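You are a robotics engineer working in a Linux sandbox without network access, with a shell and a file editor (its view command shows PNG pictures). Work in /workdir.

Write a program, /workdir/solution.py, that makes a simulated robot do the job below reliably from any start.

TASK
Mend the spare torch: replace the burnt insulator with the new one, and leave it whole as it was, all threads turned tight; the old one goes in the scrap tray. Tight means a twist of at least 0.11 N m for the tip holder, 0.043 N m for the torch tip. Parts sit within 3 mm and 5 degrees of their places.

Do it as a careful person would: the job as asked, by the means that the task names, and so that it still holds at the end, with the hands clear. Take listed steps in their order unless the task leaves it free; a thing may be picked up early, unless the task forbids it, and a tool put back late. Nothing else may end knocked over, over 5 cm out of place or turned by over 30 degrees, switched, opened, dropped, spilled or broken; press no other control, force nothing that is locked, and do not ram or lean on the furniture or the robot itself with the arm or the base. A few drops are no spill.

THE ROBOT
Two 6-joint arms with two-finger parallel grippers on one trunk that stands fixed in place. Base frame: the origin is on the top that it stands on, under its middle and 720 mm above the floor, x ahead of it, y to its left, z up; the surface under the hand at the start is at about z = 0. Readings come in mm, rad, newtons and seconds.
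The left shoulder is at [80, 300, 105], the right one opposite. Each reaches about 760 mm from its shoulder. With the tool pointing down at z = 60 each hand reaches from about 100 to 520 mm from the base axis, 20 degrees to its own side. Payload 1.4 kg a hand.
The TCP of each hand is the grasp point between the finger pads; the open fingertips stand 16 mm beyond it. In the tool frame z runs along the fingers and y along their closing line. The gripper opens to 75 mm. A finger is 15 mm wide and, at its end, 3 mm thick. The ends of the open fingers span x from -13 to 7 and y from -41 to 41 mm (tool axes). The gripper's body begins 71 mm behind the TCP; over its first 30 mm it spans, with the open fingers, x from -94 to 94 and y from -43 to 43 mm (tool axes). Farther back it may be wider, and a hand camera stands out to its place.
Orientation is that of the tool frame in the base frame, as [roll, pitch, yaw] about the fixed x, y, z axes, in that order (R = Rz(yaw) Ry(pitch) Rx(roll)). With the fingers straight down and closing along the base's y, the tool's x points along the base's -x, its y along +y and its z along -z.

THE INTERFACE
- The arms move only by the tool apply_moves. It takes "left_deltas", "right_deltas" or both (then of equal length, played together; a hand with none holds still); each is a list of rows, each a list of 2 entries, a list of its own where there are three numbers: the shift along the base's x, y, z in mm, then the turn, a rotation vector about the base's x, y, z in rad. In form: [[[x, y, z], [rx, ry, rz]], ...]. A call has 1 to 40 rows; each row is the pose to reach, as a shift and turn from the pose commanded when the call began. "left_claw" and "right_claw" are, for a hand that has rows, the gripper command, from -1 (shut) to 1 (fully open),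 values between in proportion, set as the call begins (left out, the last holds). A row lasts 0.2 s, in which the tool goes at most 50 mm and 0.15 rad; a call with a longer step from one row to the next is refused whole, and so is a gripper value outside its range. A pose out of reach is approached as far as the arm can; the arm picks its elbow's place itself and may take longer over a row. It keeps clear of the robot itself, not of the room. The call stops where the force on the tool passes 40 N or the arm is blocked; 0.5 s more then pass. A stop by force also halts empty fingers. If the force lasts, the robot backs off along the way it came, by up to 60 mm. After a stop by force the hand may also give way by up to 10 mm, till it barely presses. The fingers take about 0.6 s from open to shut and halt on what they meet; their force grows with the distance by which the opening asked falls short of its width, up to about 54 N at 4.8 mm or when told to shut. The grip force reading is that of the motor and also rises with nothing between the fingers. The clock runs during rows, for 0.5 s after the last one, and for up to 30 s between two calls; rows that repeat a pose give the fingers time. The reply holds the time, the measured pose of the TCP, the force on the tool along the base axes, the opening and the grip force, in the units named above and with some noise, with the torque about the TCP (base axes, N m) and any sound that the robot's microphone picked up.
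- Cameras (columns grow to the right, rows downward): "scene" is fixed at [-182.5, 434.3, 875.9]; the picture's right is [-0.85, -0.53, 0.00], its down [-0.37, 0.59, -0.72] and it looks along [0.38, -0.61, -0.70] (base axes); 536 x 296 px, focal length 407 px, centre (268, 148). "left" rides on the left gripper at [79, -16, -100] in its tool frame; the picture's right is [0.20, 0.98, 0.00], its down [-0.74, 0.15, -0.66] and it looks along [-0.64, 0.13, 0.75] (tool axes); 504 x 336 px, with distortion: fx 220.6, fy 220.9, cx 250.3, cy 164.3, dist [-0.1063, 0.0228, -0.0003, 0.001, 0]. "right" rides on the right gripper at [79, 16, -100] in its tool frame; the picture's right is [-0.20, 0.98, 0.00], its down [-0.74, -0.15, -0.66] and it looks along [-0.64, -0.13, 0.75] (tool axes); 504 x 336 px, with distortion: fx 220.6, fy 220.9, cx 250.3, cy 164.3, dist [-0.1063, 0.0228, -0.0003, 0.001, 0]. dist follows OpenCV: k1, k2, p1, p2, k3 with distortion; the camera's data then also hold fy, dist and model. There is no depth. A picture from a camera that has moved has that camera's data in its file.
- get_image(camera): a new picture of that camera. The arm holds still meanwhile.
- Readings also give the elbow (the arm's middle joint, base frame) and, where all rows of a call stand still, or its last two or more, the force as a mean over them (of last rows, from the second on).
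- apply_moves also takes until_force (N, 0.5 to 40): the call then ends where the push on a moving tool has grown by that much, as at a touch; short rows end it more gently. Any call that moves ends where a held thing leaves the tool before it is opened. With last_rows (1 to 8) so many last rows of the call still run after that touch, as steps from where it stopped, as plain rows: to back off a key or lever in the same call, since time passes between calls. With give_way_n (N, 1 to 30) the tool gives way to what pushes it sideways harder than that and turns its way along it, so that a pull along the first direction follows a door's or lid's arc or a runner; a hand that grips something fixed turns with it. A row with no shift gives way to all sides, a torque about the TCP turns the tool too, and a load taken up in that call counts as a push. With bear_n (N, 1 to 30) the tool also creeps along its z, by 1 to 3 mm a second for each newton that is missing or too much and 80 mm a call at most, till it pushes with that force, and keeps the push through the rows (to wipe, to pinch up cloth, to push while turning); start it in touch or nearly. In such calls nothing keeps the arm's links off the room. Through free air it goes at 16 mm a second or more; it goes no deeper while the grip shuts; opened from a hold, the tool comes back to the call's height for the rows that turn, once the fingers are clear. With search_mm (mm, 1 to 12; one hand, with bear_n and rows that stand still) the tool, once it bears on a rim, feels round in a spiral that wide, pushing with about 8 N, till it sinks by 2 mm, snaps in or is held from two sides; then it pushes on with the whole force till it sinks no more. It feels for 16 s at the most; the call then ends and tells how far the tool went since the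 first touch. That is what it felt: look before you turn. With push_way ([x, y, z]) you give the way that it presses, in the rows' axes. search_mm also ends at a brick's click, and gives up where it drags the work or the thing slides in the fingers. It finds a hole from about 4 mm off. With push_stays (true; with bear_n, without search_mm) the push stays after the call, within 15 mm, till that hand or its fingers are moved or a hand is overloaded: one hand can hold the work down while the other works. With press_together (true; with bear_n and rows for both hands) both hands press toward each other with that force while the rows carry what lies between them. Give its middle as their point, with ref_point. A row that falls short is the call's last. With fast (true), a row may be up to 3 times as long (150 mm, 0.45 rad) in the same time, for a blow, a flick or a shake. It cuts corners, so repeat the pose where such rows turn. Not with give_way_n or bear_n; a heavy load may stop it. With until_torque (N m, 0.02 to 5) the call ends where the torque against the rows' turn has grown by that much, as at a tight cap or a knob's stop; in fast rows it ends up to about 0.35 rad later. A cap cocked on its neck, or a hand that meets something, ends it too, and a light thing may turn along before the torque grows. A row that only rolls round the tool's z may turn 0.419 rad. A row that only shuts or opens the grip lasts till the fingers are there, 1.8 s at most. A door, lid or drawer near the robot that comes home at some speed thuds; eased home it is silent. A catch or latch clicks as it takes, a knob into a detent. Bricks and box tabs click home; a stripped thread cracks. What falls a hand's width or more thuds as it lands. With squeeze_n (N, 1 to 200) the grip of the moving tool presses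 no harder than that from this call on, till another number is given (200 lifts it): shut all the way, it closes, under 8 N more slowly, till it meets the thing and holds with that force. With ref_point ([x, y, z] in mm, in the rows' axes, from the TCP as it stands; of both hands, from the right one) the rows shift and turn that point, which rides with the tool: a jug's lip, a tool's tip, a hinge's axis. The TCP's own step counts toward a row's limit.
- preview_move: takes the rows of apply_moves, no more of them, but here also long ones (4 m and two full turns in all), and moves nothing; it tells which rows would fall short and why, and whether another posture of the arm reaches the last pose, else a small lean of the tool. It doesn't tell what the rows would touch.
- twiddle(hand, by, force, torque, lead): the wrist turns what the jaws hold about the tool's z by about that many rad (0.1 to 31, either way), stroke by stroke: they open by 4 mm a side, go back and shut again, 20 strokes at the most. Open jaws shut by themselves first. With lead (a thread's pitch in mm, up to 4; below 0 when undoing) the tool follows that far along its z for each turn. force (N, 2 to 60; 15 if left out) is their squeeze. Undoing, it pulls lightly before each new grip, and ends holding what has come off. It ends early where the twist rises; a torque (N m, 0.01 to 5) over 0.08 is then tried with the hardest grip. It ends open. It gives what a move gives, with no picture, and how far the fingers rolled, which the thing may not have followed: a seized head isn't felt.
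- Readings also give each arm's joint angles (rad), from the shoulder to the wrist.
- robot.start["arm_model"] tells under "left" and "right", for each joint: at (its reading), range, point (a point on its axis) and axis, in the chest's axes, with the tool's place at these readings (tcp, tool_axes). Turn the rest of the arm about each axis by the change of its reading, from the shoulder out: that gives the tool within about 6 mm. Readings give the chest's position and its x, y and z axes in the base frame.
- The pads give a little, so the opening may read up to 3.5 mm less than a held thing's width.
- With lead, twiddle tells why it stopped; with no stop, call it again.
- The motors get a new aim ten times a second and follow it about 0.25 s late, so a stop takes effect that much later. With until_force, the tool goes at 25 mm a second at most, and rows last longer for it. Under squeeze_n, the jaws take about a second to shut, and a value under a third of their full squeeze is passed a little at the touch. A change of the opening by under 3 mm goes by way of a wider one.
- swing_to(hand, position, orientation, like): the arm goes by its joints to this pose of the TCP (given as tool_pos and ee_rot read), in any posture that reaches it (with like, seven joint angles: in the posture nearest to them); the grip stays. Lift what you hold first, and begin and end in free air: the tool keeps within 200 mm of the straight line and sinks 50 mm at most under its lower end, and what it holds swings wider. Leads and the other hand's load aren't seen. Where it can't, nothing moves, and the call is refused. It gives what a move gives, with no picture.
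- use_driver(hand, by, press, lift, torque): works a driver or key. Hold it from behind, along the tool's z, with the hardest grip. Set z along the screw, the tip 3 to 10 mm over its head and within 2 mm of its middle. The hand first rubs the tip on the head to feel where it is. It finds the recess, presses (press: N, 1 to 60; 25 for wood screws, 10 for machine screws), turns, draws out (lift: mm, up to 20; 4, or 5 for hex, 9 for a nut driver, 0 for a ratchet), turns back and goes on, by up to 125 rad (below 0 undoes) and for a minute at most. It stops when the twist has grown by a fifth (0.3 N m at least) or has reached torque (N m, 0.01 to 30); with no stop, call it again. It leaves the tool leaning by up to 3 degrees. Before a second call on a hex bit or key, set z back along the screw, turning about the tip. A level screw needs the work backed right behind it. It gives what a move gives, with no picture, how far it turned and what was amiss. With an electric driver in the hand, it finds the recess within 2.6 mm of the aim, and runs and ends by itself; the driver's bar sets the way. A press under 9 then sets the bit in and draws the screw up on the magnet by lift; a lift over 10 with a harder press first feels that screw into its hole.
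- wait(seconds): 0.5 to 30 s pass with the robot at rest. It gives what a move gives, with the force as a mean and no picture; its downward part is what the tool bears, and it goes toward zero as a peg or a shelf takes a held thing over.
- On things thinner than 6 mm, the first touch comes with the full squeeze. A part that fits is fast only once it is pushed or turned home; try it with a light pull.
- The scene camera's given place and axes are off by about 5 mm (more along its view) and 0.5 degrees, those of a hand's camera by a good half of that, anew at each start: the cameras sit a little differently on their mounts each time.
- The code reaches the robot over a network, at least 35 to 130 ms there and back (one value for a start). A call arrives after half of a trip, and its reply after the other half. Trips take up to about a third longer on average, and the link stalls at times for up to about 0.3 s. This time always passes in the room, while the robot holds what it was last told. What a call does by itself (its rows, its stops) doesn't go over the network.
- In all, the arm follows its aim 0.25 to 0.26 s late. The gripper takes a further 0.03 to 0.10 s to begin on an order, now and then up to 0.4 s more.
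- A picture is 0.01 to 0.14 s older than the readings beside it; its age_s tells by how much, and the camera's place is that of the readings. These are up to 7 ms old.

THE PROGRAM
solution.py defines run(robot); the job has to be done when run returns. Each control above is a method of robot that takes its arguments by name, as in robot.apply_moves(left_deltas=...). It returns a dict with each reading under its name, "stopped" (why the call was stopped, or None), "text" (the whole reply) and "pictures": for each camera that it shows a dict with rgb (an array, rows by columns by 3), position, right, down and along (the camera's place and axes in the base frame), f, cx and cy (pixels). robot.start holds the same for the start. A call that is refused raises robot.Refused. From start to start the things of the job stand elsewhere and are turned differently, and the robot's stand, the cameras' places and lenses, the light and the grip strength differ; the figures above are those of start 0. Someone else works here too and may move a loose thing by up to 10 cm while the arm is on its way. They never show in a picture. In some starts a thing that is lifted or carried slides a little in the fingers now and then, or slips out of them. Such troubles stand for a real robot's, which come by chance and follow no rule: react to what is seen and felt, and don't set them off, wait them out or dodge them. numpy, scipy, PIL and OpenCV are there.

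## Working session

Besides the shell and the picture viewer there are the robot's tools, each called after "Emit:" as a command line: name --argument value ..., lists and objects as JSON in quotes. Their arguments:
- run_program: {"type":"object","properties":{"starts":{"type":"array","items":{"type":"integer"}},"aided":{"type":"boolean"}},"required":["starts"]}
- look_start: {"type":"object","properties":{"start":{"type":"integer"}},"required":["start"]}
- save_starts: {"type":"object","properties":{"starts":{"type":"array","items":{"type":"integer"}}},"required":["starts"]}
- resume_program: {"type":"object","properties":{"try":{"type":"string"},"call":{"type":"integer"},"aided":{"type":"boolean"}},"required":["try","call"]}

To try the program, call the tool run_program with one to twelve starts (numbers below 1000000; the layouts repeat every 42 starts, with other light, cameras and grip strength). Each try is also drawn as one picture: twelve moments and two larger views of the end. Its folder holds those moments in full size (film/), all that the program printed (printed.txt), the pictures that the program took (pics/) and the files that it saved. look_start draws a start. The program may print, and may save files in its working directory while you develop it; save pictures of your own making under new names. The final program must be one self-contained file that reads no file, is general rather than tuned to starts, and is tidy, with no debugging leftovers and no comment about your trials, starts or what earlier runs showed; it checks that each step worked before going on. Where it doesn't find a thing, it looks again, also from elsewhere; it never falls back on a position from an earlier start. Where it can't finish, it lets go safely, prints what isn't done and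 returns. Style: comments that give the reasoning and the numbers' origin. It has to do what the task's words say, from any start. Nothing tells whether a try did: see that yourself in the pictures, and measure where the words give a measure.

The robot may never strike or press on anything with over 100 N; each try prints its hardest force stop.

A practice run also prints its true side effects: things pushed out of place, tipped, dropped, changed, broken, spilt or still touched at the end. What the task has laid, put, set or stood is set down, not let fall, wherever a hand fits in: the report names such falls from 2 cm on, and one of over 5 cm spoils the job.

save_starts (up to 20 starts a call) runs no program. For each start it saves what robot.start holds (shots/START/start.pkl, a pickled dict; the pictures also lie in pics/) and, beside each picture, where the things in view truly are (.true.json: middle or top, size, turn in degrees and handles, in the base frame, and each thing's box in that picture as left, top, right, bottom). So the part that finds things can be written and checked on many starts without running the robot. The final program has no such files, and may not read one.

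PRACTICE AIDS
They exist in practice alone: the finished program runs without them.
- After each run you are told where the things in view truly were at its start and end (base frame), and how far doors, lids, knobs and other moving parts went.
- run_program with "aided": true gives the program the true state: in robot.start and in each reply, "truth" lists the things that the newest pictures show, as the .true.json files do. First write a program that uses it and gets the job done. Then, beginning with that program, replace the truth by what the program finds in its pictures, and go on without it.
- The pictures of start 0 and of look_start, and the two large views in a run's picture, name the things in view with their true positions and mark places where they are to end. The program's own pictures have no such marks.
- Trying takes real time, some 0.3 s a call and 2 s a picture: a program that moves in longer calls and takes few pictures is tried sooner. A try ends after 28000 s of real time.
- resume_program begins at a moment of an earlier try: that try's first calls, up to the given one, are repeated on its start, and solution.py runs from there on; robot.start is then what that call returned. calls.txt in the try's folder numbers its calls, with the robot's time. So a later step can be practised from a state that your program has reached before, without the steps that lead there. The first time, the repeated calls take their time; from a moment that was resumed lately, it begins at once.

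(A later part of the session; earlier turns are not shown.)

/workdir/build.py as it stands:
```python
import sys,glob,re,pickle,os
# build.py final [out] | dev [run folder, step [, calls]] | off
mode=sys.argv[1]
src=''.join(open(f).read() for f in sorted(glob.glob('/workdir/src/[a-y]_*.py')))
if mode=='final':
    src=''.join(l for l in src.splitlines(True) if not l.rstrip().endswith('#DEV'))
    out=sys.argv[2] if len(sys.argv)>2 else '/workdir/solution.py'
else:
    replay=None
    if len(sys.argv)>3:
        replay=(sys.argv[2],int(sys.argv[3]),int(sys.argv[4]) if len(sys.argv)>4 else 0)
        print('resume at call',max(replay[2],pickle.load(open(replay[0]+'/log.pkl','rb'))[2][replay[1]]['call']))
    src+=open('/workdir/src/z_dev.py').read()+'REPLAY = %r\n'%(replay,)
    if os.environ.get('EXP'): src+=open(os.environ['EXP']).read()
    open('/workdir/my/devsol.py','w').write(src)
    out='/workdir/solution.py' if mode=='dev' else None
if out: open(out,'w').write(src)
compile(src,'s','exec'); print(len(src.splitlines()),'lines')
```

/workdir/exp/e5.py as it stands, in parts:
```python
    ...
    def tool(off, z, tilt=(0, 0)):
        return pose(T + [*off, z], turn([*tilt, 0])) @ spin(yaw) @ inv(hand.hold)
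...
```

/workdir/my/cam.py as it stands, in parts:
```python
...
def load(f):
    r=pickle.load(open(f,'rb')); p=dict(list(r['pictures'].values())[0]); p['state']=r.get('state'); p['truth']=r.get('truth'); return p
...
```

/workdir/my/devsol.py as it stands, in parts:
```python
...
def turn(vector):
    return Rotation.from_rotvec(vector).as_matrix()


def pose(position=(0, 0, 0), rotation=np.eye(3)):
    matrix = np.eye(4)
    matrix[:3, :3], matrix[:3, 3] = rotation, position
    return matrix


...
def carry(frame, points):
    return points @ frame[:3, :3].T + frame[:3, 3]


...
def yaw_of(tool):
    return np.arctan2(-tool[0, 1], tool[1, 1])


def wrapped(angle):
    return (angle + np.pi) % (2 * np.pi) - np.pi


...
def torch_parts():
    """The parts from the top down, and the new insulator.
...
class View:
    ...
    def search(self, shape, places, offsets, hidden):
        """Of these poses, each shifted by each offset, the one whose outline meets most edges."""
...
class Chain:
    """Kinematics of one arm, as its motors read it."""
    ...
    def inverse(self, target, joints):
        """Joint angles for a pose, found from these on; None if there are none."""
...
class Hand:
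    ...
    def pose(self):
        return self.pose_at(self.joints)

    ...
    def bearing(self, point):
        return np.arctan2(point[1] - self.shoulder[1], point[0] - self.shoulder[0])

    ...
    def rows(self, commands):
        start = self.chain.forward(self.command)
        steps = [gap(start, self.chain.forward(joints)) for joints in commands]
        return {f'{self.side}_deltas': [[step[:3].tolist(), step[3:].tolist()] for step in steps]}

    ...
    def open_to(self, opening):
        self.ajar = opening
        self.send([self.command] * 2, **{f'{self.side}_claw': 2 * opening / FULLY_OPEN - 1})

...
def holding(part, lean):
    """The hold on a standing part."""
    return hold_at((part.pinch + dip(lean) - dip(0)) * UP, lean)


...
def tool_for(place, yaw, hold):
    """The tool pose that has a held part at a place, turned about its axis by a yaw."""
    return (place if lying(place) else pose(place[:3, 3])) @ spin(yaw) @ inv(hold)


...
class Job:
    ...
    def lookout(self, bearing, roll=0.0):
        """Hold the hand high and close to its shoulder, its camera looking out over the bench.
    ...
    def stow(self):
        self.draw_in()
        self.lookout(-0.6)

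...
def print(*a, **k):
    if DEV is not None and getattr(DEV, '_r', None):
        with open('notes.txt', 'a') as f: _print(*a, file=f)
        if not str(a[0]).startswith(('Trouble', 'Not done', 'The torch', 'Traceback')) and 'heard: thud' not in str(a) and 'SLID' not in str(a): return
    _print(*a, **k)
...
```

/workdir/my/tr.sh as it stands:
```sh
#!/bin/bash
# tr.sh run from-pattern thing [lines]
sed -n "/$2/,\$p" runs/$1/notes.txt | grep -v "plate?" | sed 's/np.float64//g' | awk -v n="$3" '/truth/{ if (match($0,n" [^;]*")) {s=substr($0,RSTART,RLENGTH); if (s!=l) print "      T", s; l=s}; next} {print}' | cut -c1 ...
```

View /workdir/my/m.png

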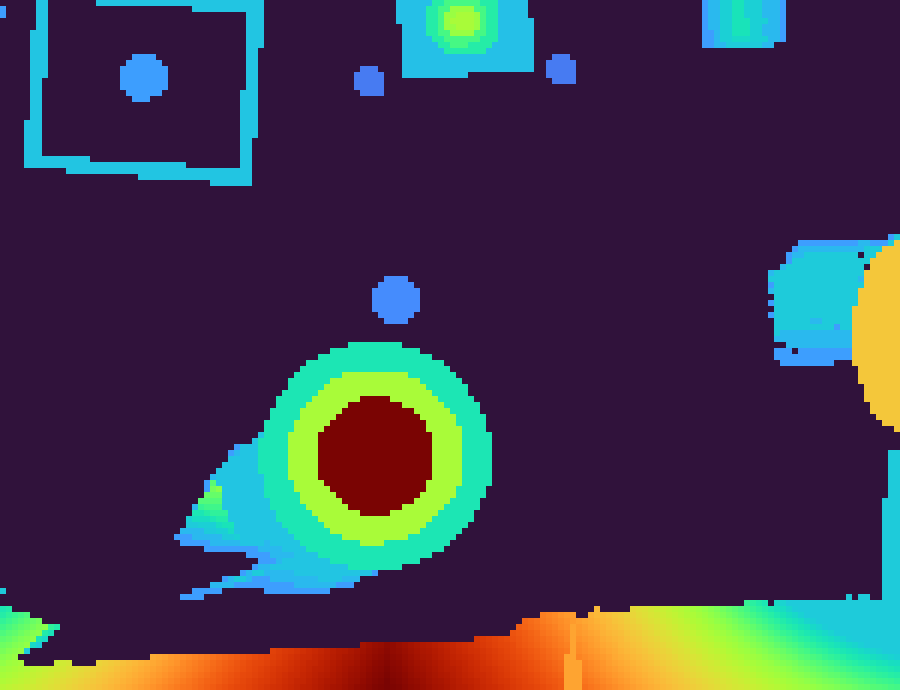

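```bash
cd /workdir && ls -t exp | head; cat exp/$(ls -t exp | head -1); tail -5 runs/032_start5/notes.txt | cut -c1-250; python - <<'E'
import cv2,glob
ims=[]
for f,box in (('runs/035_start74/film/03_70s.png',None),('runs/035_start74/film/11_484s.png',None)):
    im=cv2.imread(f); print(f,im.shape); ims.append(cv2.resize(im,None,fx=2,fy=2,interpolation=cv2.INTER_CUBIC))
cv2.imwrite('my/m.png',cv2.vconcat(ims))
E
```

```text
probe.py
e5.py
e4.py
e3.py
e2.py
e1.py
base.py

def _run(robot):
    job = Job(robot); h = job.hands[0]; out = []
    job.lookout(0.0)
    print('Trouble shoulder', h.shoulder, h.chain.points.round())
    for z in (20, 58, 100, 150):
        for lean in (-0.4, 0, 0.4):
            for swing in (0, 0.8, 1.57, 2.0):
                res = []
                for r in range(80, 190, 10):
                    t = pose(h.shoulder + [r, 0, z], pointing_down(swing, lean)); j = h.joints_for(t)
                    if j is None: res.append('-'); continue
                    far = h.joints_for(pose(h.shoulder + [200, 0, min(z + 40, 150)], pointing_down(swing, 0)))
                    rep = robot.preview_move(**h.rows([far, j]))
                    ok = 'short' not in rep['text']
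                    res.append('o' if ok else 'X'); out.append((z, lean, swing, r, j, rep['text']))
                    if ok and res[-3:] == ['o', 'o', 'o']: break
                print('Trouble', z, lean, swing, ''.join(res))
    print('Trouble', out[0][-1], out[-1][-1])
    pickle.dump(out, open('probe.pkl', 'wb'))
Trouble 150 0.4 0 ooo
Trouble 150 0.4 0.8 ---ooo
Trouble 150 0.4 1.57 -----------
Trouble 150 0.4 2.0 -----------
Trouble right hand would fall short: row 2 (row 2: the arm would meet the robot's body; short by 53.0 mm and 0.175 rad; no clear posture reaches the last pose from here; it does with the tool turned by [-0.489, 0.0, 0.209] rad about the base axes) ev
runs/035_start74/film/03_70s.png (400, 640, 3)
runs/035_start74/film/11_484s.png (400, 640, 3)
```

View /workdir/my/m.png

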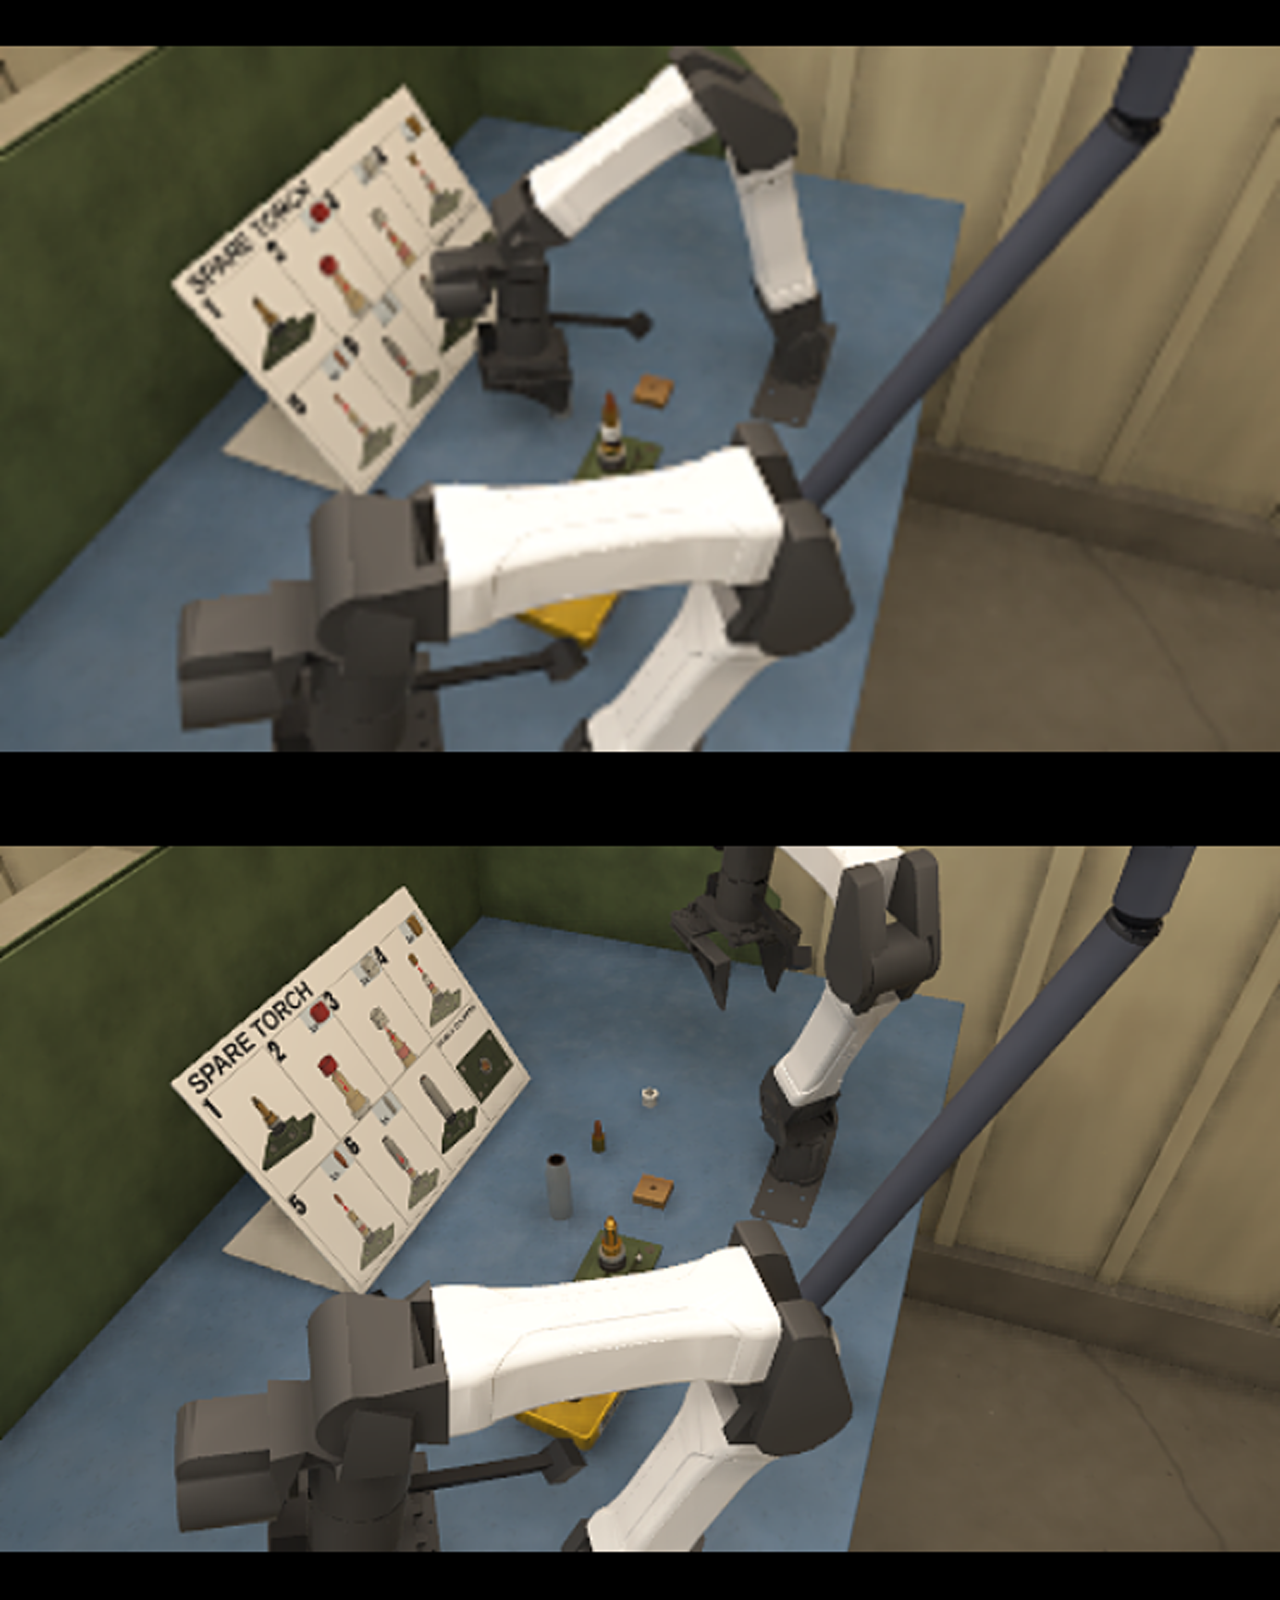

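```bash
cd /workdir && cat > exp/probe2.py <<'E'

def _run(robot):
    job = Job(robot); out = []; rng = np.random.default_rng(0); ring = job.new
    for job.hand in job.hands[::-1]: job.stow()
    def ik(h, target):
        b = h.bearing(target[:3, 3])
        j = h.chain.inverse(target, np.array([h.inward * b, 0.4, 1.3, 1.2, np.pi / 2, h.inward * wrapped(b - yaw_of(target))]))
        return j if j is not None and ((j > h.chain.low + .04) & (j < h.chain.high - .04)).all() else None
    for h in job.hands:
        job.hand = h; h.open_to(37); job.lookout(0.3); n = 0
        todo = [(np.array([77., -15, 0]), y, l) for y in np.arange(-3.14, 3.14, .2) for l in (-.5, -.35, -.2, 0, .2, .4, .6)]
        for _ in range(700):
            a = rng.uniform(-1.5, .6) * h.inward; r = rng.uniform(68, 125)
            todo.append((np.array([r * np.cos(a), r * np.sin(a), rng.choice([0, 0, 40, 110])]), rng.uniform(-3.14, 3.14), rng.uniform(-.5, .7)))
        for p, yaw, lean in todo:
            t = tool_for(pose(p), yaw, holding(ring, lean)); j = ik(h, t)
            if j is None: continue
            far = ik(h, pose([110, 0, 30]) @ t)
            if far is None: continue
            rep = robot.preview_move(**h.rows([far, j]))
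            out.append((h.side, p, yaw, lean, j, rep['text']))
        job.lookout(-0.6)
    print('Trouble', len(out))
    pickle.dump(out, open('probe.pkl', 'wb'))
E
EXP=exp/probe2.py python build.py dev
```

```text
1964 lines
```

Emit:
run_program --starts '[74]' --aided true

```text
start 74: the program ran to its end; ended at 66 s after 949 calls; force stops 0; side effects: none; picture: runs/036_start74/film.png
truly, at the start (base frame, mm): new insulator middle [77.0, -15.0, 6.0], turned -49.0 degrees; torch nozzle middle [215.0, -55.0, 94.0], turned -90.0 degrees; scrap tray top [195.0, 103.0, 4.0], turned -97.0 degrees; leaflet middle [556.0, -146.0, 133.0], turned -93.0 degrees; scrap tray middle [195.0, 103.0, 14.0], turned -97.0 degrees
truly, at the end (base frame, mm): torch nozzle middle [215.0, -55.0, 94.0], turned -90.0 degrees; scrap tray middle [195.0, 103.0, 14.0], turned -97.0 degrees; leaflet middle [556.0, -146.0, 133.0], turned -93.0 degrees
Trouble 939
```

```bash
cd /workdir && python build.py dev && cat > my/tprobe.py <<'E'
import sys,collections,re; sys.path.insert(0,'my')
from rp import *
out=pickle.load(open('runs/036_start74/probe.pkl','rb'))
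print(collections.Counter(re.sub(r'[-\d.]+','#',o[5])[:230] for o in out).most_common(12))
for side in 'right','left':
    print(side)
    for l in (-.5, -.35, -.2, 0, .2, .4, .6):
        s=''
        for y in np.arange(-3.14,3.14,.2):
            m=[o for o in out if o[0]==side and o[1][0]==77 and o[2]==y and o[3]==l]
            s+='.' if not m else 'o' if 'short' not in m[0][5] else 'X' if 'no clear' in m[0][5] else 'x'
        print('%5.2f'%l,s)
E
python my/tprobe.py
```

```text
1940 lines
[('every row is in reach', 432), ("left hand would fall short: row # (row #: the arm would meet the robot's body; short by # mm and # rad; no clear posture reaches the last pose from here; it does with the tool turned by [#, #, #] rad about the base axes)", 173), ("right hand would fall short: row # (row #: the arm would meet the robot's body; short by # mm and # rad; no clear posture reaches the last pose from here; it does with the tool turned by [#, #, #] rad about the base axes)", 159), ("right hand would fall short: row # (row #: the arm would meet the robot's body; short by # mm and # rad; no clear posture reaches the last pose from here)", 85), ("left hand would fall short: row # (row #: the arm would meet the robot's body; short by # mm and # rad; no clear posture reaches the last pose from here)", 72), ("left hand would fall short: row # (row #: the arm would meet the robot's body; short by # mm and # rad; another posture of the arm reaches the last pose)", 6), ("right hand would fall short: row # (row #: the arm would meet the robot's body; short by # mm and # rad; another posture of the arm reaches the last pose)", 5), ("left hand would fall short: row #, # (row #: the arm would meet the robot's body; short by # mm and # rad; another posture of the arm reaches the last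 pose)", 2), ('left hand would fall short: row #, # (row #: joint # at its end (# is at the shoulder); short by # mm and # rad; another posture of the arm reaches the last pose)', 2), ("right hand would fall short: row #, # (row #: the arm would meet the robot's body; short by # mm and # rad; another posture of the arm reaches the last pose)", 1), ("right hand would fall short: row #, # (row #: the arm would meet the robot's body; short by # mm and # rad; no clear posture reaches the last pose from here; it does with the tool turned by [#, #, #] rad about the base axes)", 1), ('right hand would fall short: row #, # (row #: joint # at its end (# is at the shoulder); short by # mm and # rad; another posture of the arm reaches the last pose)', 1)]
right
-0.50 XX..........oooooo........XXXXXX
-0.35 XX..........ooooooooo..XXXXXXXXX
-0.20 XX..........oooooooooXXXXXXXXXXX
 0.00 X............ooXXXooXXXXXXXXXXXX
 0.20 X.............xXXXXXXXXXXXXXXXXX
 0.40 ..............XXXXXXXXXXXXXXXXX.
 0.60 ...............XXXXXXXXXXXXoooo.
left
-0.50 XXXXX..........ooooo..........XX
-0.35 XXXXXXX......ooooooo..........XX
-0.20 XXXXXXXXXooooooooooo...........X
 0.00 XXXXXXXXXXXoXXXXooo............X
 0.20 XXXXXXXXXXXXoXXXooX.............
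 0.40 .XXXXXXXXXXXXXXXxX..............
 0.60 .ooooXXXXXXXXXXXX...............
```

```bash
cd /workdir && cat > my/tprobe2.py <<'E'
import sys,collections,re; sys.path.insert(0,'my')
from rp import *
out=[o for o in pickle.load(open('runs/036_start74/probe.pkl','rb')) if 'short' not in o[5] or 'no clear' in o[5]]
ring=torch_parts()[4]
def patch(x0, x1, y0, y1, z):
    return [(x, y, z) for x in np.linspace(x0, x1, int((x1 - x0) / 4) + 2) for y in np.linspace(y0, y1, int((y1 - y0) / 4) + 2)]
def groups(side):
    s=1 if side=='right' else -1; half=18.5; finger=[]
    for z in np.linspace(16, -45, 16):
        back, front, thickness = (np.interp(-z, [-16, 20, 45], values) for values in ([-5, -37, -90], [6, 8, 12], [3, 8, 47]))
        finger += patch(back, front, half, half + thickness, z)
    finger=np.vstack([finger,np.multiply(finger,[1,-1,1])])
    return dict(tip=finger[finger[:,2]>-21],root=finger[finger[:,2]<=-21],body=np.array(patch(-94,12,-half-47,half+47,-55)),
      cam=np.array([[85.5,17*s,-107.5]]),stalk=np.linspace([0,0,-107],[80,16*s,-107],12),wrist=np.array([[-44,0,z] for z in range(-100,-250,-10)]),wrist0=np.array([[0,0,z] for z in range(-130,-250,-10)]))
def dist(q,steps):
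    r=norm(q[:,:2],axis=1)
    return min(np.where((r<R)&(q[:,2]<Z),np.maximum(r-R,q[:,2]-Z),np.hypot(np.maximum(r-R,0),np.maximum(q[:,2]-Z,0))).min() for R,Z in steps)
G={s:groups(s) for s in('right','left')}
ok=np.array(['short' not in o[5] for o in out])
T=[tool_for(pose(o[1]),o[2],holding(ring,o[3])) for o in out]
for steps in [((50,44),(36,100),(22,900)),((50,44),(20,900)),((50,44),(30,80),(20,900))]:
    D={g:np.array([dist(carry(t,G[o[0]][g]),steps) for o,t in zip(out,T)]) for g in G['right']}
    print(steps)
    for g in D: print('  ',g,'least distances among allowed',np.sort(D[g][ok])[:8].round())
    lim={g:np.sort(D[g][ok])[1] for g in D}
    slack=np.min([D[g]-lim[g] for g in D],0)
    print('   refused, yet farther:',(slack[~ok]>0).sum(),'of',(~ok).sum(),np.sort(slack[~ok])[-15:].round())
E
python my/tprobe2.py
```

```text
((50, 44), (36, 100), (22, 900))
   tip least distances among allowed [0. 1. 1. 2. 2. 2. 3. 3.]
   root least distances among allowed [-21. -21. -21. -21. -21. -21. -21. -21.]
   body least distances among allowed [-22. -22. -22. -21. -21. -21. -21. -21.]
   cam least distances among allowed [-14.  -8.  -7.  -6.  -6.  -6.  -4.  -3.]
   stalk least distances among allowed [-8. -6. -5. -2. -1. -1. -1.  1.]
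   wrist least distances among allowed [-14.   4.  19.  19.  20.  22.  24.  28.]
   wrist0 least distances among allowed [-2.  0.  2.  9. 11. 14. 15. 16.]
   refused, yet farther: 116 of 490 [20. 22. 22. 23. 23. 25. 25. 30. 31. 34. 37. 40. 47. 48. 49.]
((50, 44), (20, 900))
   tip least distances among allowed [1. 1. 2. 2. 2. 3. 3. 4.]
   root least distances among allowed [-19. -19. -19. -19. -19. -19. -19. -18.]
   body least distances among allowed [-20. -20. -20. -19. -19. -19. -19. -19.]
   cam least distances among allowed [-12.  -6.  -5.  -4.  -4.  -4.  -2.  -1.]
   stalk least distances among allowed [-6. -4. -3.  1.  1.  1.  3.  4.]
   wrist least distances among allowed [-12.   6.  21.  21.  22.  24.  26.  30.]
   wrist0 least distances among allowed [ 0.  2.  4. 11. 13. 16. 17. 18.]
   refused, yet farther: 151 of 490 [25. 25. 27. 29. 29. 30. 30. 30. 36. 37. 40. 40. 47. 48. 49.]
((50, 44), (30, 80), (20, 900))
   tip least distances among allowed [1. 1. 2. 2. 2. 3. 3. 4.]
   root least distances among allowed [-19. -19. -19. -19. -19. -19. -19. -18.]
   body least distances among allowed [-20. -20. -20. -19. -19. -19. -19. -19.]
   cam least distances among allowed [-12.  -6.  -5.  -4.  -4.  -4.  -2.  -1.]
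   stalk least distances among allowed [-6. -4. -3.  1.  1.  1.  3.  4.]
   wrist least distances among allowed [-12.   6.  21.  21.  22.  24.  26.  30.]
   wrist0 least distances among allowed [ 0.  2.  4. 11. 13. 16. 17. 18.]
   refused, yet farther: 141 of 490 [22. 23. 25. 25. 27. 29. 30. 30. 32. 36. 40. 40. 47. 48. 49.]
```

```bash
cd /workdir && cat >> my/tprobe2.py <<'E'
st=pickle.load(open('shots/32/start.pkl','rb')); C={s:Chain(st,s) for s in ('right','left')}
print(C['right'].points.round(), C['right'].tool.round(2))
def jp(o):
    c=C[o[0]]; link=np.eye(4); P=[]
    for rot,pt in zip(turn(c.axes*(o[4]-c.at)[:,None]),c.points):
        P.append(carry(link,pt)); link=link@pose(pt-rot@pt,rot)
    return np.array(P),link@c.tool
steps=((50,44),(36,100),(22,900))
D={g:np.array([dist(carry(t,G[o[0]][g]),steps) for o,t in zip(out,T)]) for g in G['right']}
free=(np.min([D['tip'],D['root'],D['body'],D['cam']-14,D['stalk']-5],0))
print('by my hand model clear>6:',(free>6).sum(),'of these refused',(~ok&(free>6)).sum())
for i in np.flatnonzero(~ok&(free>4)):
    o=out[i]; P,t=jp(o)
    print(o[0][0],o[1].round(),'yaw %.2f lean %.2f'%(o[2],o[3]),o[4].round(2),{g:round(D[g][i]) for g in D},norm(P[3:,:2],axis=1).round(),re.search(r'short by (\S+)',o[5])[1])
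E
python my/tprobe2.py | tail -n +28 | cut -c1-230 | head -90
```

```text
[[  60. -300.   64.]
 [  80. -300.  105.]
 [ 194. -299.  343.]
 [ 445. -296.  364.]
 [ 484. -296.  290.]
 [ 444. -296.  255.]] [[  -1.      0.     -0.01  398.6 ]
 [   0.      1.      0.01 -294.5 ]
 [   0.01    0.01   -1.    124.4 ]
 [   0.      0.      0.      1.  ]]
by my hand model clear>6: 200 of these refused 9
r [  27. -105.    0.] yaw 1.82 lean 0.46 [ 1.72 -0.53  2.65  0.56  1.53 -0.09] {'tip': 41, 'root': 19, 'body': 20, 'cam': 191, 'stalk': 125, 'wrist': 87, 'wrist0': 139} [180. 112. 131.] 75.0
r [  28. -114.  110.] yaw 2.77 lean -0.19 [ 2.02 -0.1   1.94  1.43  1.7  -0.75] {'tip': 51, 'root': 9, 'body': 9, 'cam': 151, 'stalk': 85, 'wrist': 75, 'wrist0': 77} [91. 79. 97.] 47.0
r [  47. -100.    0.] yaw 1.83 lean 0.41 [ 1.6  -0.46  2.61  0.59  1.48 -0.2 ] {'tip': 38, 'root': 13, 'body': 16, 'cam': 189, 'stalk': 123, 'wrist': 84, 'wrist0': 136} [169. 108. 127.] 43.0
r [ 46. -79.   0.] yaw 1.93 lean 0.54 [ 1.54 -0.48  2.65  0.46  1.38 -0.33] {'tip': 26, 'root': 8, 'body': 18, 'cam': 176, 'stalk': 117, 'wrist': 80, 'wrist0': 132} [178. 116. 127.] 15.0
l [ 37. 105.  40.] yaw -1.63 lean 0.46 [ 1.7  -0.58  2.51  0.75  1.6   0.07] {'tip': 49, 'root': 28, 'body': 29, 'cam': 200, 'stalk': 138, 'wrist': 98, 'wrist0': 150} [181. 114. 133.] 65.0
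l [ 27. 110.   0.] yaw -1.95 lean 0.59 [ 1.65 -0.7   2.76  0.52  1.4  -0.26] {'tip': 49, 'root': 32, 'body': 38, 'cam': 201, 'stalk': 141, 'wrist': 104, 'wrist0': 156} [212. 141. 154.] 50.0
l [ 28. 108.   0.] yaw -2.01 lean 0.68 [ 1.56 -0.79  2.82  0.48  1.29 -0.36] {'tip': 50, 'root': 40, 'body': 47, 'cam': 203, 'stalk': 147, 'wrist': 113, 'wrist0': 164} [230. 158. 166.] 50.0
l [102.  61.   0.] yaw -1.21 lean 0.63 [ 1.47 -0.46  2.69  0.3   1.72  0.21] {'tip': 42, 'root': 15, 'body': 16, 'cam': 139, 'stalk': 112, 'wrist': 95, 'wrist0': 123} [183. 123. 136.] 50.0
l [26. 94.  0.] yaw -2.04 lean 0.55 [ 1.63 -0.55  2.68  0.49  1.36 -0.36] {'tip': 31, 'root': 13, 'body': 21, 'cam': 184, 'stalk': 122, 'wrist': 86, 'wrist0': 137} [186. 118. 133.] 19.0
```

```bash
cd /workdir && grep -h -m1 -o "new insulator \[[^;]*" runs/034_start66/notes.txt; grep -h -m1 -o "new insulator \[[^;]*" runs/026_start16/printed.txt; grep -n "gripper_points" src/*.py my/plansim.py; python - <<'E'
import glob,json
for s in range(42):
    T={}
    for f in glob.glob(f'/workdir/shots/{s}/pics/*.true.json'):
        d=json.load(open(f))
        for t in (d if isinstance(d,list) else d.get('things',d)): T[t['name']]=t
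    if 'new insulator' not in T: print(s,'hidden',list(T))
E
```

```text
new insulator [109.0, -70.0, 6.0]
new insulator [231.0, 15.0, 6.0]
src/b_things.py:102:def gripper_points(opening):
src/f_job.py:478:        points, rise, found = gripper_points(part.width + SPARE_OPENING), self.rise(part, place), []
src/f_job.py:598:        here, points = hand.pose, gripper_points(hand.opening)
src/f_job.py:675:        spare = carry(low, gripper_points(0))[:, 2].min() - carry(part.place, part.corners)[:, 2].min()
my/plansim.py:57:        pts=carry(h.pose_at(j),gripper_points(h.opening)); l=carry(inv(W['leafpose']),pts)
13 hidden []
16 hidden ['torch nozzle', 'scrap tray', 'leaflet']
24 hidden ['torch nozzle', 'scrap tray', 'leaflet']
31 hidden ['torch nozzle', 'scrap tray', 'leaflet']
32 hidden ['torch nozzle', 'scrap tray', 'leaflet']
```

```bash
cd /workdir && my/tr.sh 035_start79 "STEP 3 " "gas diffuser" 60 | grep -v "  go " | head -50;  my/tr.sh 035_start79 "STEP 7 " "tip holder" 400 | grep -vE "  go |seen|trunk" | awk '!/match/ || $(NF-1)>0.5' | head -120
```

```text
[ 104] STEP 3 taking the gas diffuser off cpu 9.41
[ 104] plan gas diffuser ('right', (15.0), 'lean', (0.0), 'swing', (0.0))
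[ 104] TAKE gas diffuser
[ 105] travel [  0.   0. 128.] clear 9 at 211.63 211.63 31
      T gas diffuser [215.0, -55.0, 83.0]
[ 108]   seen [ 1.68 -1.49 -0.88  0.11 -0.26 -0.38] 0.99 341 at [  0.25  -0.29 127.45]
[ 110]   seen [ 0.88  0.04  0.75  0.01  0.24 -0.03] 0.99 355 at [ 1.31 -0.75 95.09]
[ 110]   off by [-1.31  0.75 -0.09  0.24 -0.54  0.16]
[ 112]   shut 19.90 25.30
      T gas diffuser [216.0, -54.0, 117.0]
[ 114]   seen [-0.72  1.56 -0.73 -0.01  0.01  0.3 ] 1.00 329 at [  1.44   1.15 127.98]
[ 114]   held gas diffuser [-0.18  0.2  -0.33] 0.55 91 | slid [  0.07  10.66 -18.27] 0.33 105 opening 19.90
[ 114] park gas diffuser [ 147. -525.] 15.00 False
[ 114] SET DOWN gas diffuser
[ 114] travel [ -83.88 -469.91   58.57] clear 9 at 218.57 218.57 39
      T gas diffuser [148.0, -528.0, 38.0] tilt 3
[ 117]   seen no plate 0.00 0
[ 117]   held gas diffuser [-0.34  0.77  0.21] 0.82 91 | slid [-0.68  1.53  0.81] 0.85 91 opening 19.90
[ 118]   lowered [-1.29  2.86  7.2 ] [-0.5, -0.8, 13.8] [-0.04, 0.0, 0.03]
      T gas diffuser [148.0, -524.0, 10.0] tilt 3
[ 119]   seen no plate 0.00 0
[ 119]   held gas diffuser [-0.4   0.8   0.09] 0.85 91 | slid [-1.27  2.3   0.64] 0.81 91 opening 19.90
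Trouble in taking the gas diffuser off: something is in the way of setting the gas diffuser down.
[ 120] park gas diffuser [ 150. -114.] 10.71 False
[ 120] SET DOWN gas diffuser
[ 120] travel [-80.73 -58.9   59.18] clear 9 at 159.45 159.45 46
      T gas diffuser [133.0, -118.0, 50.0] tilt 1
[ 123]   seen [-0.81 -1.03  1.51 -0.47 -0.6  -0.22] 1.00 428 at [-84.85 -59.65  61.67]
[ 123]   held gas diffuser [-0.03 -0.14 -0.17] 0.60 91 | slid [ 0.36 -0.94 -0.71] 0.58 90 opening 19.90
[ 124]   lowered [-1.18 -2.07  0.32] [-2.6, -1.1, 10.0] [0.04, 0.04, 0.03]
      T gas diffuser [135.0, -119.0, 9.0]
[ 128]   seen [-0.6   0.59 -0.52  0.05  0.02  0.21] 0.99 440 at [-82.56 -60.12  58.56]
[ 128]   match gas diffuser  [-81.6  -61.71  11.32] 0.93 110
[ 128] travel [-106.11 -109.36  160.  ] clear 9 at 113.56 160.00 22
[ 133]   seen no plate 0.00 0
[ 135]   seen [ 0.85 -1.12  0.12  0.59  0.19 -0.48] 0.99 165 at [ -20.57 -237.98  189.72]
[ 137]   seen no plate 1.00 54
[ 139]   seen [ 0.41 -0.17 -0.08  0.2  -0.18 -0.37] 0.97 185 at [ -47.36 -159.13  189.73]
[ 141]   seen [ 1.63 -0.32 -0.1  -0.05 -0.27 -0.28] 0.96 155 at [-150.36  -97.97  189.09]
[ 143]   seen [-0.61  0.13 -0.33  0.14  0.08  0.12] 0.95 157 at [-111.56 -108.44  189.73]
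[ 143] trunk? [-30. -30.   0.] 0.00 0
[ 143] trunk? [18.65  7.72  0.  ] 0.87 54
[ 143] trunk? [19.1   9.38  0.  ] 0.98 125
[ 143] trunk? [18.55  9.24  0.  ] 1.00 124
[ 143]   match nozzle  [-80.44  67.23  47.43] 0.82 95
[ 143]   match tip holder  [  -6.62 -413.22   29.38] 0.00 0
[ 143]   match gas diffuser  [-82.57 -61.9   11.32] 0.81 67
[ 143]   match new insulator  [ 81.12 136.98   6.  ] 0.92 26
[ 143]   match nozzle  [-80.85  67.94  47.43] 1.00 42
[ 143]   match tip holder  [  -6.62 -413.22   29.38] 0.00 0
[ 227] STEP 7 screwing the tip holder tight cpu 25.97
[ 227] plan tip holder ('right', (15.0), 'lean', (0.0), 'swing', (0.0))
[ 227] TAKE tip holder
[ 228] travel [   8.38 -398.22   80.38] clear 9 at 210.38 210.38 31
      T tip holder [241.0, -454.0, 11.0]
[ 231]   match tip holder  [   6.95 -400.16   29.38] 0.62 95
[ 233]   lowered [-1.11  1.35 -3.63] [-0.3, 0.6, 3.3] [-0.04, -0.01, 0.03]
[ 233]   floor 6.38 -> 2.75
[ 235]   match tip holder  [   8.33 -401.09   25.75] 0.61 133
[ 235]   off by [ 0.86  0.54 -0.71  0.13 -0.04  0.1 ]
[ 237]   shut 16.60 37.20
      T tip holder [241.0, -454.0, 44.0]
[ 239]   held tip holder [-1.29  0.94  0.16] 0.74 90 | slid [-2.    2.11  0.77] 0.73 89 opening 16.60
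[ 239] stroke 240.00 0.07
[ 239] PUT ON tip holder
[ 239] travel [  1.48  -0.03 134.38] clear 9 at 187.39 187.39 34
[ 240] ['heard: thud']
[ 240]   STOPPED ['heard: thud', 'stopped in row 22 (right hand): the held thing left the tool; the commanded pose is now the measured one']
Trouble in screwing the tip holder tight: the right hand was stopped (stopped in row 22 (right hand): the held thing left the tool; the commanded pose is now the measured
[ 242] FIND tip holder
      T tip holder [386.0, -431.0, 9.0] tilt 90
[ 243]   match tip holder  [ 148.18 -378.98   23.  ] 0.55 56
[ 243]   match tip holder lying [ 144.55 -378.8     9.2 ] 0.62 64
[ 244] travel [ 144.55 -378.8    91.  ] clear 9 at 221.00 221.00 24
[ 247] travel [ 144.55 -378.8    91.  ] clear 9 at 202.78 202.78 2
[ 249] travel [ -33.12 -304.14  160.  ] clear 9 at 204.80 204.80 16
[ 264]   match tip holder lying [ 20.62 246.17  13.2 ] 0.67 46
[ 264]   match tip holder lying [ 143.08 -382.45    9.2 ] 0.70 47
[ 264] travel [-110.21 -107.47  160.  ] clear 15 at 189.26 160.00 4
[ 269] mount [  81.98  -13.8  -103.79] 0.83 111
[ 282] travel [ 20.62 246.17  91.  ] clear 9 at 189.88 116.00 14
[ 284] travel [ 20.62 246.17  91.  ] clear 9 at 113.54 113.54 32
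[ 287]   match tip holder lying [   7.01 -143.74    9.2 ] 0.61 31
[ 287] travel [-40.57 280.93 160.  ] clear 9 at 115.18 160.00 33
[ 291] travel [ -48.53 -331.53  160.  ] clear 15 at 191.13 160.00 3
[ 304]   match tip holder  [-62.04 125.25  23.  ] 0.55 33
[ 304] travel [-116.47 -104.87  160.  ] clear 15 at 189.47 160.00 6
[ 308] travel [-62.04 125.25  91.  ] clear 9 at 191.12 116.00 34
[ 311] travel [-62.04 125.25  91.  ] clear 9 at 115.74 115.74 35
[ 315] travel [117.78 293.01  91.  ] clear 9 at 113.48 113.48 34
[ 318] travel [117.78 293.01  91.  ] clear 9 at 115.75 115.75 33
[ 321] travel [-24.29 323.29 160.  ] clear 9 at 115.62 160.00 34
[ 326] travel [-22.11 -47.88  91.  ] clear 9 at 191.70 116.00 29
[ 328] travel [-22.11 -47.88  91.  ] clear 9 at 116.00 116.00 35
[ 332] travel [ -5.69 -27.27  91.  ] clear 9 at 116.00 116.00 39
[ 335] travel [ -5.69 -27.27  91.  ] clear 9 at 114.92 114.92 3
[ 337] travel [ -80.  -125.3  160. ] clear 9 at 116.63 160.00 9
[ 341] travel [ 59.22 318.23  91.  ] clear 9 at 187.61 116.00 17
[ 343] travel [ 59.22 318.23  91.  ] clear 9 at 116.00 116.00 35
[ 346] travel [-22.81 330.99 160.  ] clear 9 at 114.72 160.00 35
[ 362]   match tip holder lying [-22.12 -12.77  15.39] 0.53 38
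[ 362]   match tip holder  [ 29.43 191.14  23.  ] 0.55 33
[ 362]   match tip holder lying [  -4.67 -142.73    9.2 ] 0.51 59
[ 363] travel [ 29.43 191.14  91.  ] clear 9 at 189.89 116.00 11
[ 365] travel [ 29.43 191.14  91.  ] clear 9 at 116.00 116.00 35
[ 368]   match tip holder lying [  -7.08 -140.93    9.2 ] 0.52 77
[ 368] travel [-54.24 260.94 160.  ] clear 9 at 116.59 160.00 36
[ 373] travel [-22.12 -12.77  91.  ] clear 9 at 193.08 116.00 29
[ 375] travel [-22.12 -12.77  91.  ] clear 9 at 131.00 131.00 41
[ 378] travel [ -90.09 -118.26  160.  ] clear 9 at 130.08 160.00 36
[ 383] travel [ 30.31 284.87  91.  ] clear 9 at 187.16 116.00 21
[ 385] travel [ 30.31 284.87  91.  ] clear 9 at 116.00 116.00 34
[ 389] travel [ 94.7  175.11  91.  ] clear 9 at 115.97 115.97 34
[ 392] travel [ 94.7  175.11  91.  ] clear 9 at 116.00 116.00 34
[ 395]   match tip holder lying [-90.32  72.54   9.2 ] 0.56 32
[ 395] travel [-46.61 271.24 160.  ] clear 9 at 114.00 160.00 35
[ 409]   match tip holder lying [ 22.84 268.73  13.2 ] 0.53 60
[ 409]   match tip holder lying [  -6.42 -121.99    9.2 ] 0.52 29
[ 409]   match tip holder lying [ 67.4  178.22   9.2 ] 0.59 54
[ 410] travel [ 67.4  178.22  91.  ] clear 9 at 190.58 116.00 17
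[ 412] travel [ 67.4  178.22  91.  ] clear 9 at 115.35 115.35 36
[ 415] travel [-50.59 265.64 160.  ] clear 9 at 117.23 160.00 37
[ 420] travel [  -6.42 -121.99   91.  ] clear 9 at 191.62 116.00 24
[ 422]   match tip holder lying [ 211.01 -337.34    9.2 ] 0.53 77
[ 422] travel [  -6.42 -121.99   91.  ] clear 9 at 115.52 115.52 35
[ 425] travel [ -51.09 -154.33  160.  ] clear 9 at 115.82 160.00 35
[ 430] travel [105.02 201.78  91.  ] clear 9 at 186.85 116.00 24
[ 432] travel [105.02 201.78  91.  ] clear 9 at 113.63 113.63 34
```

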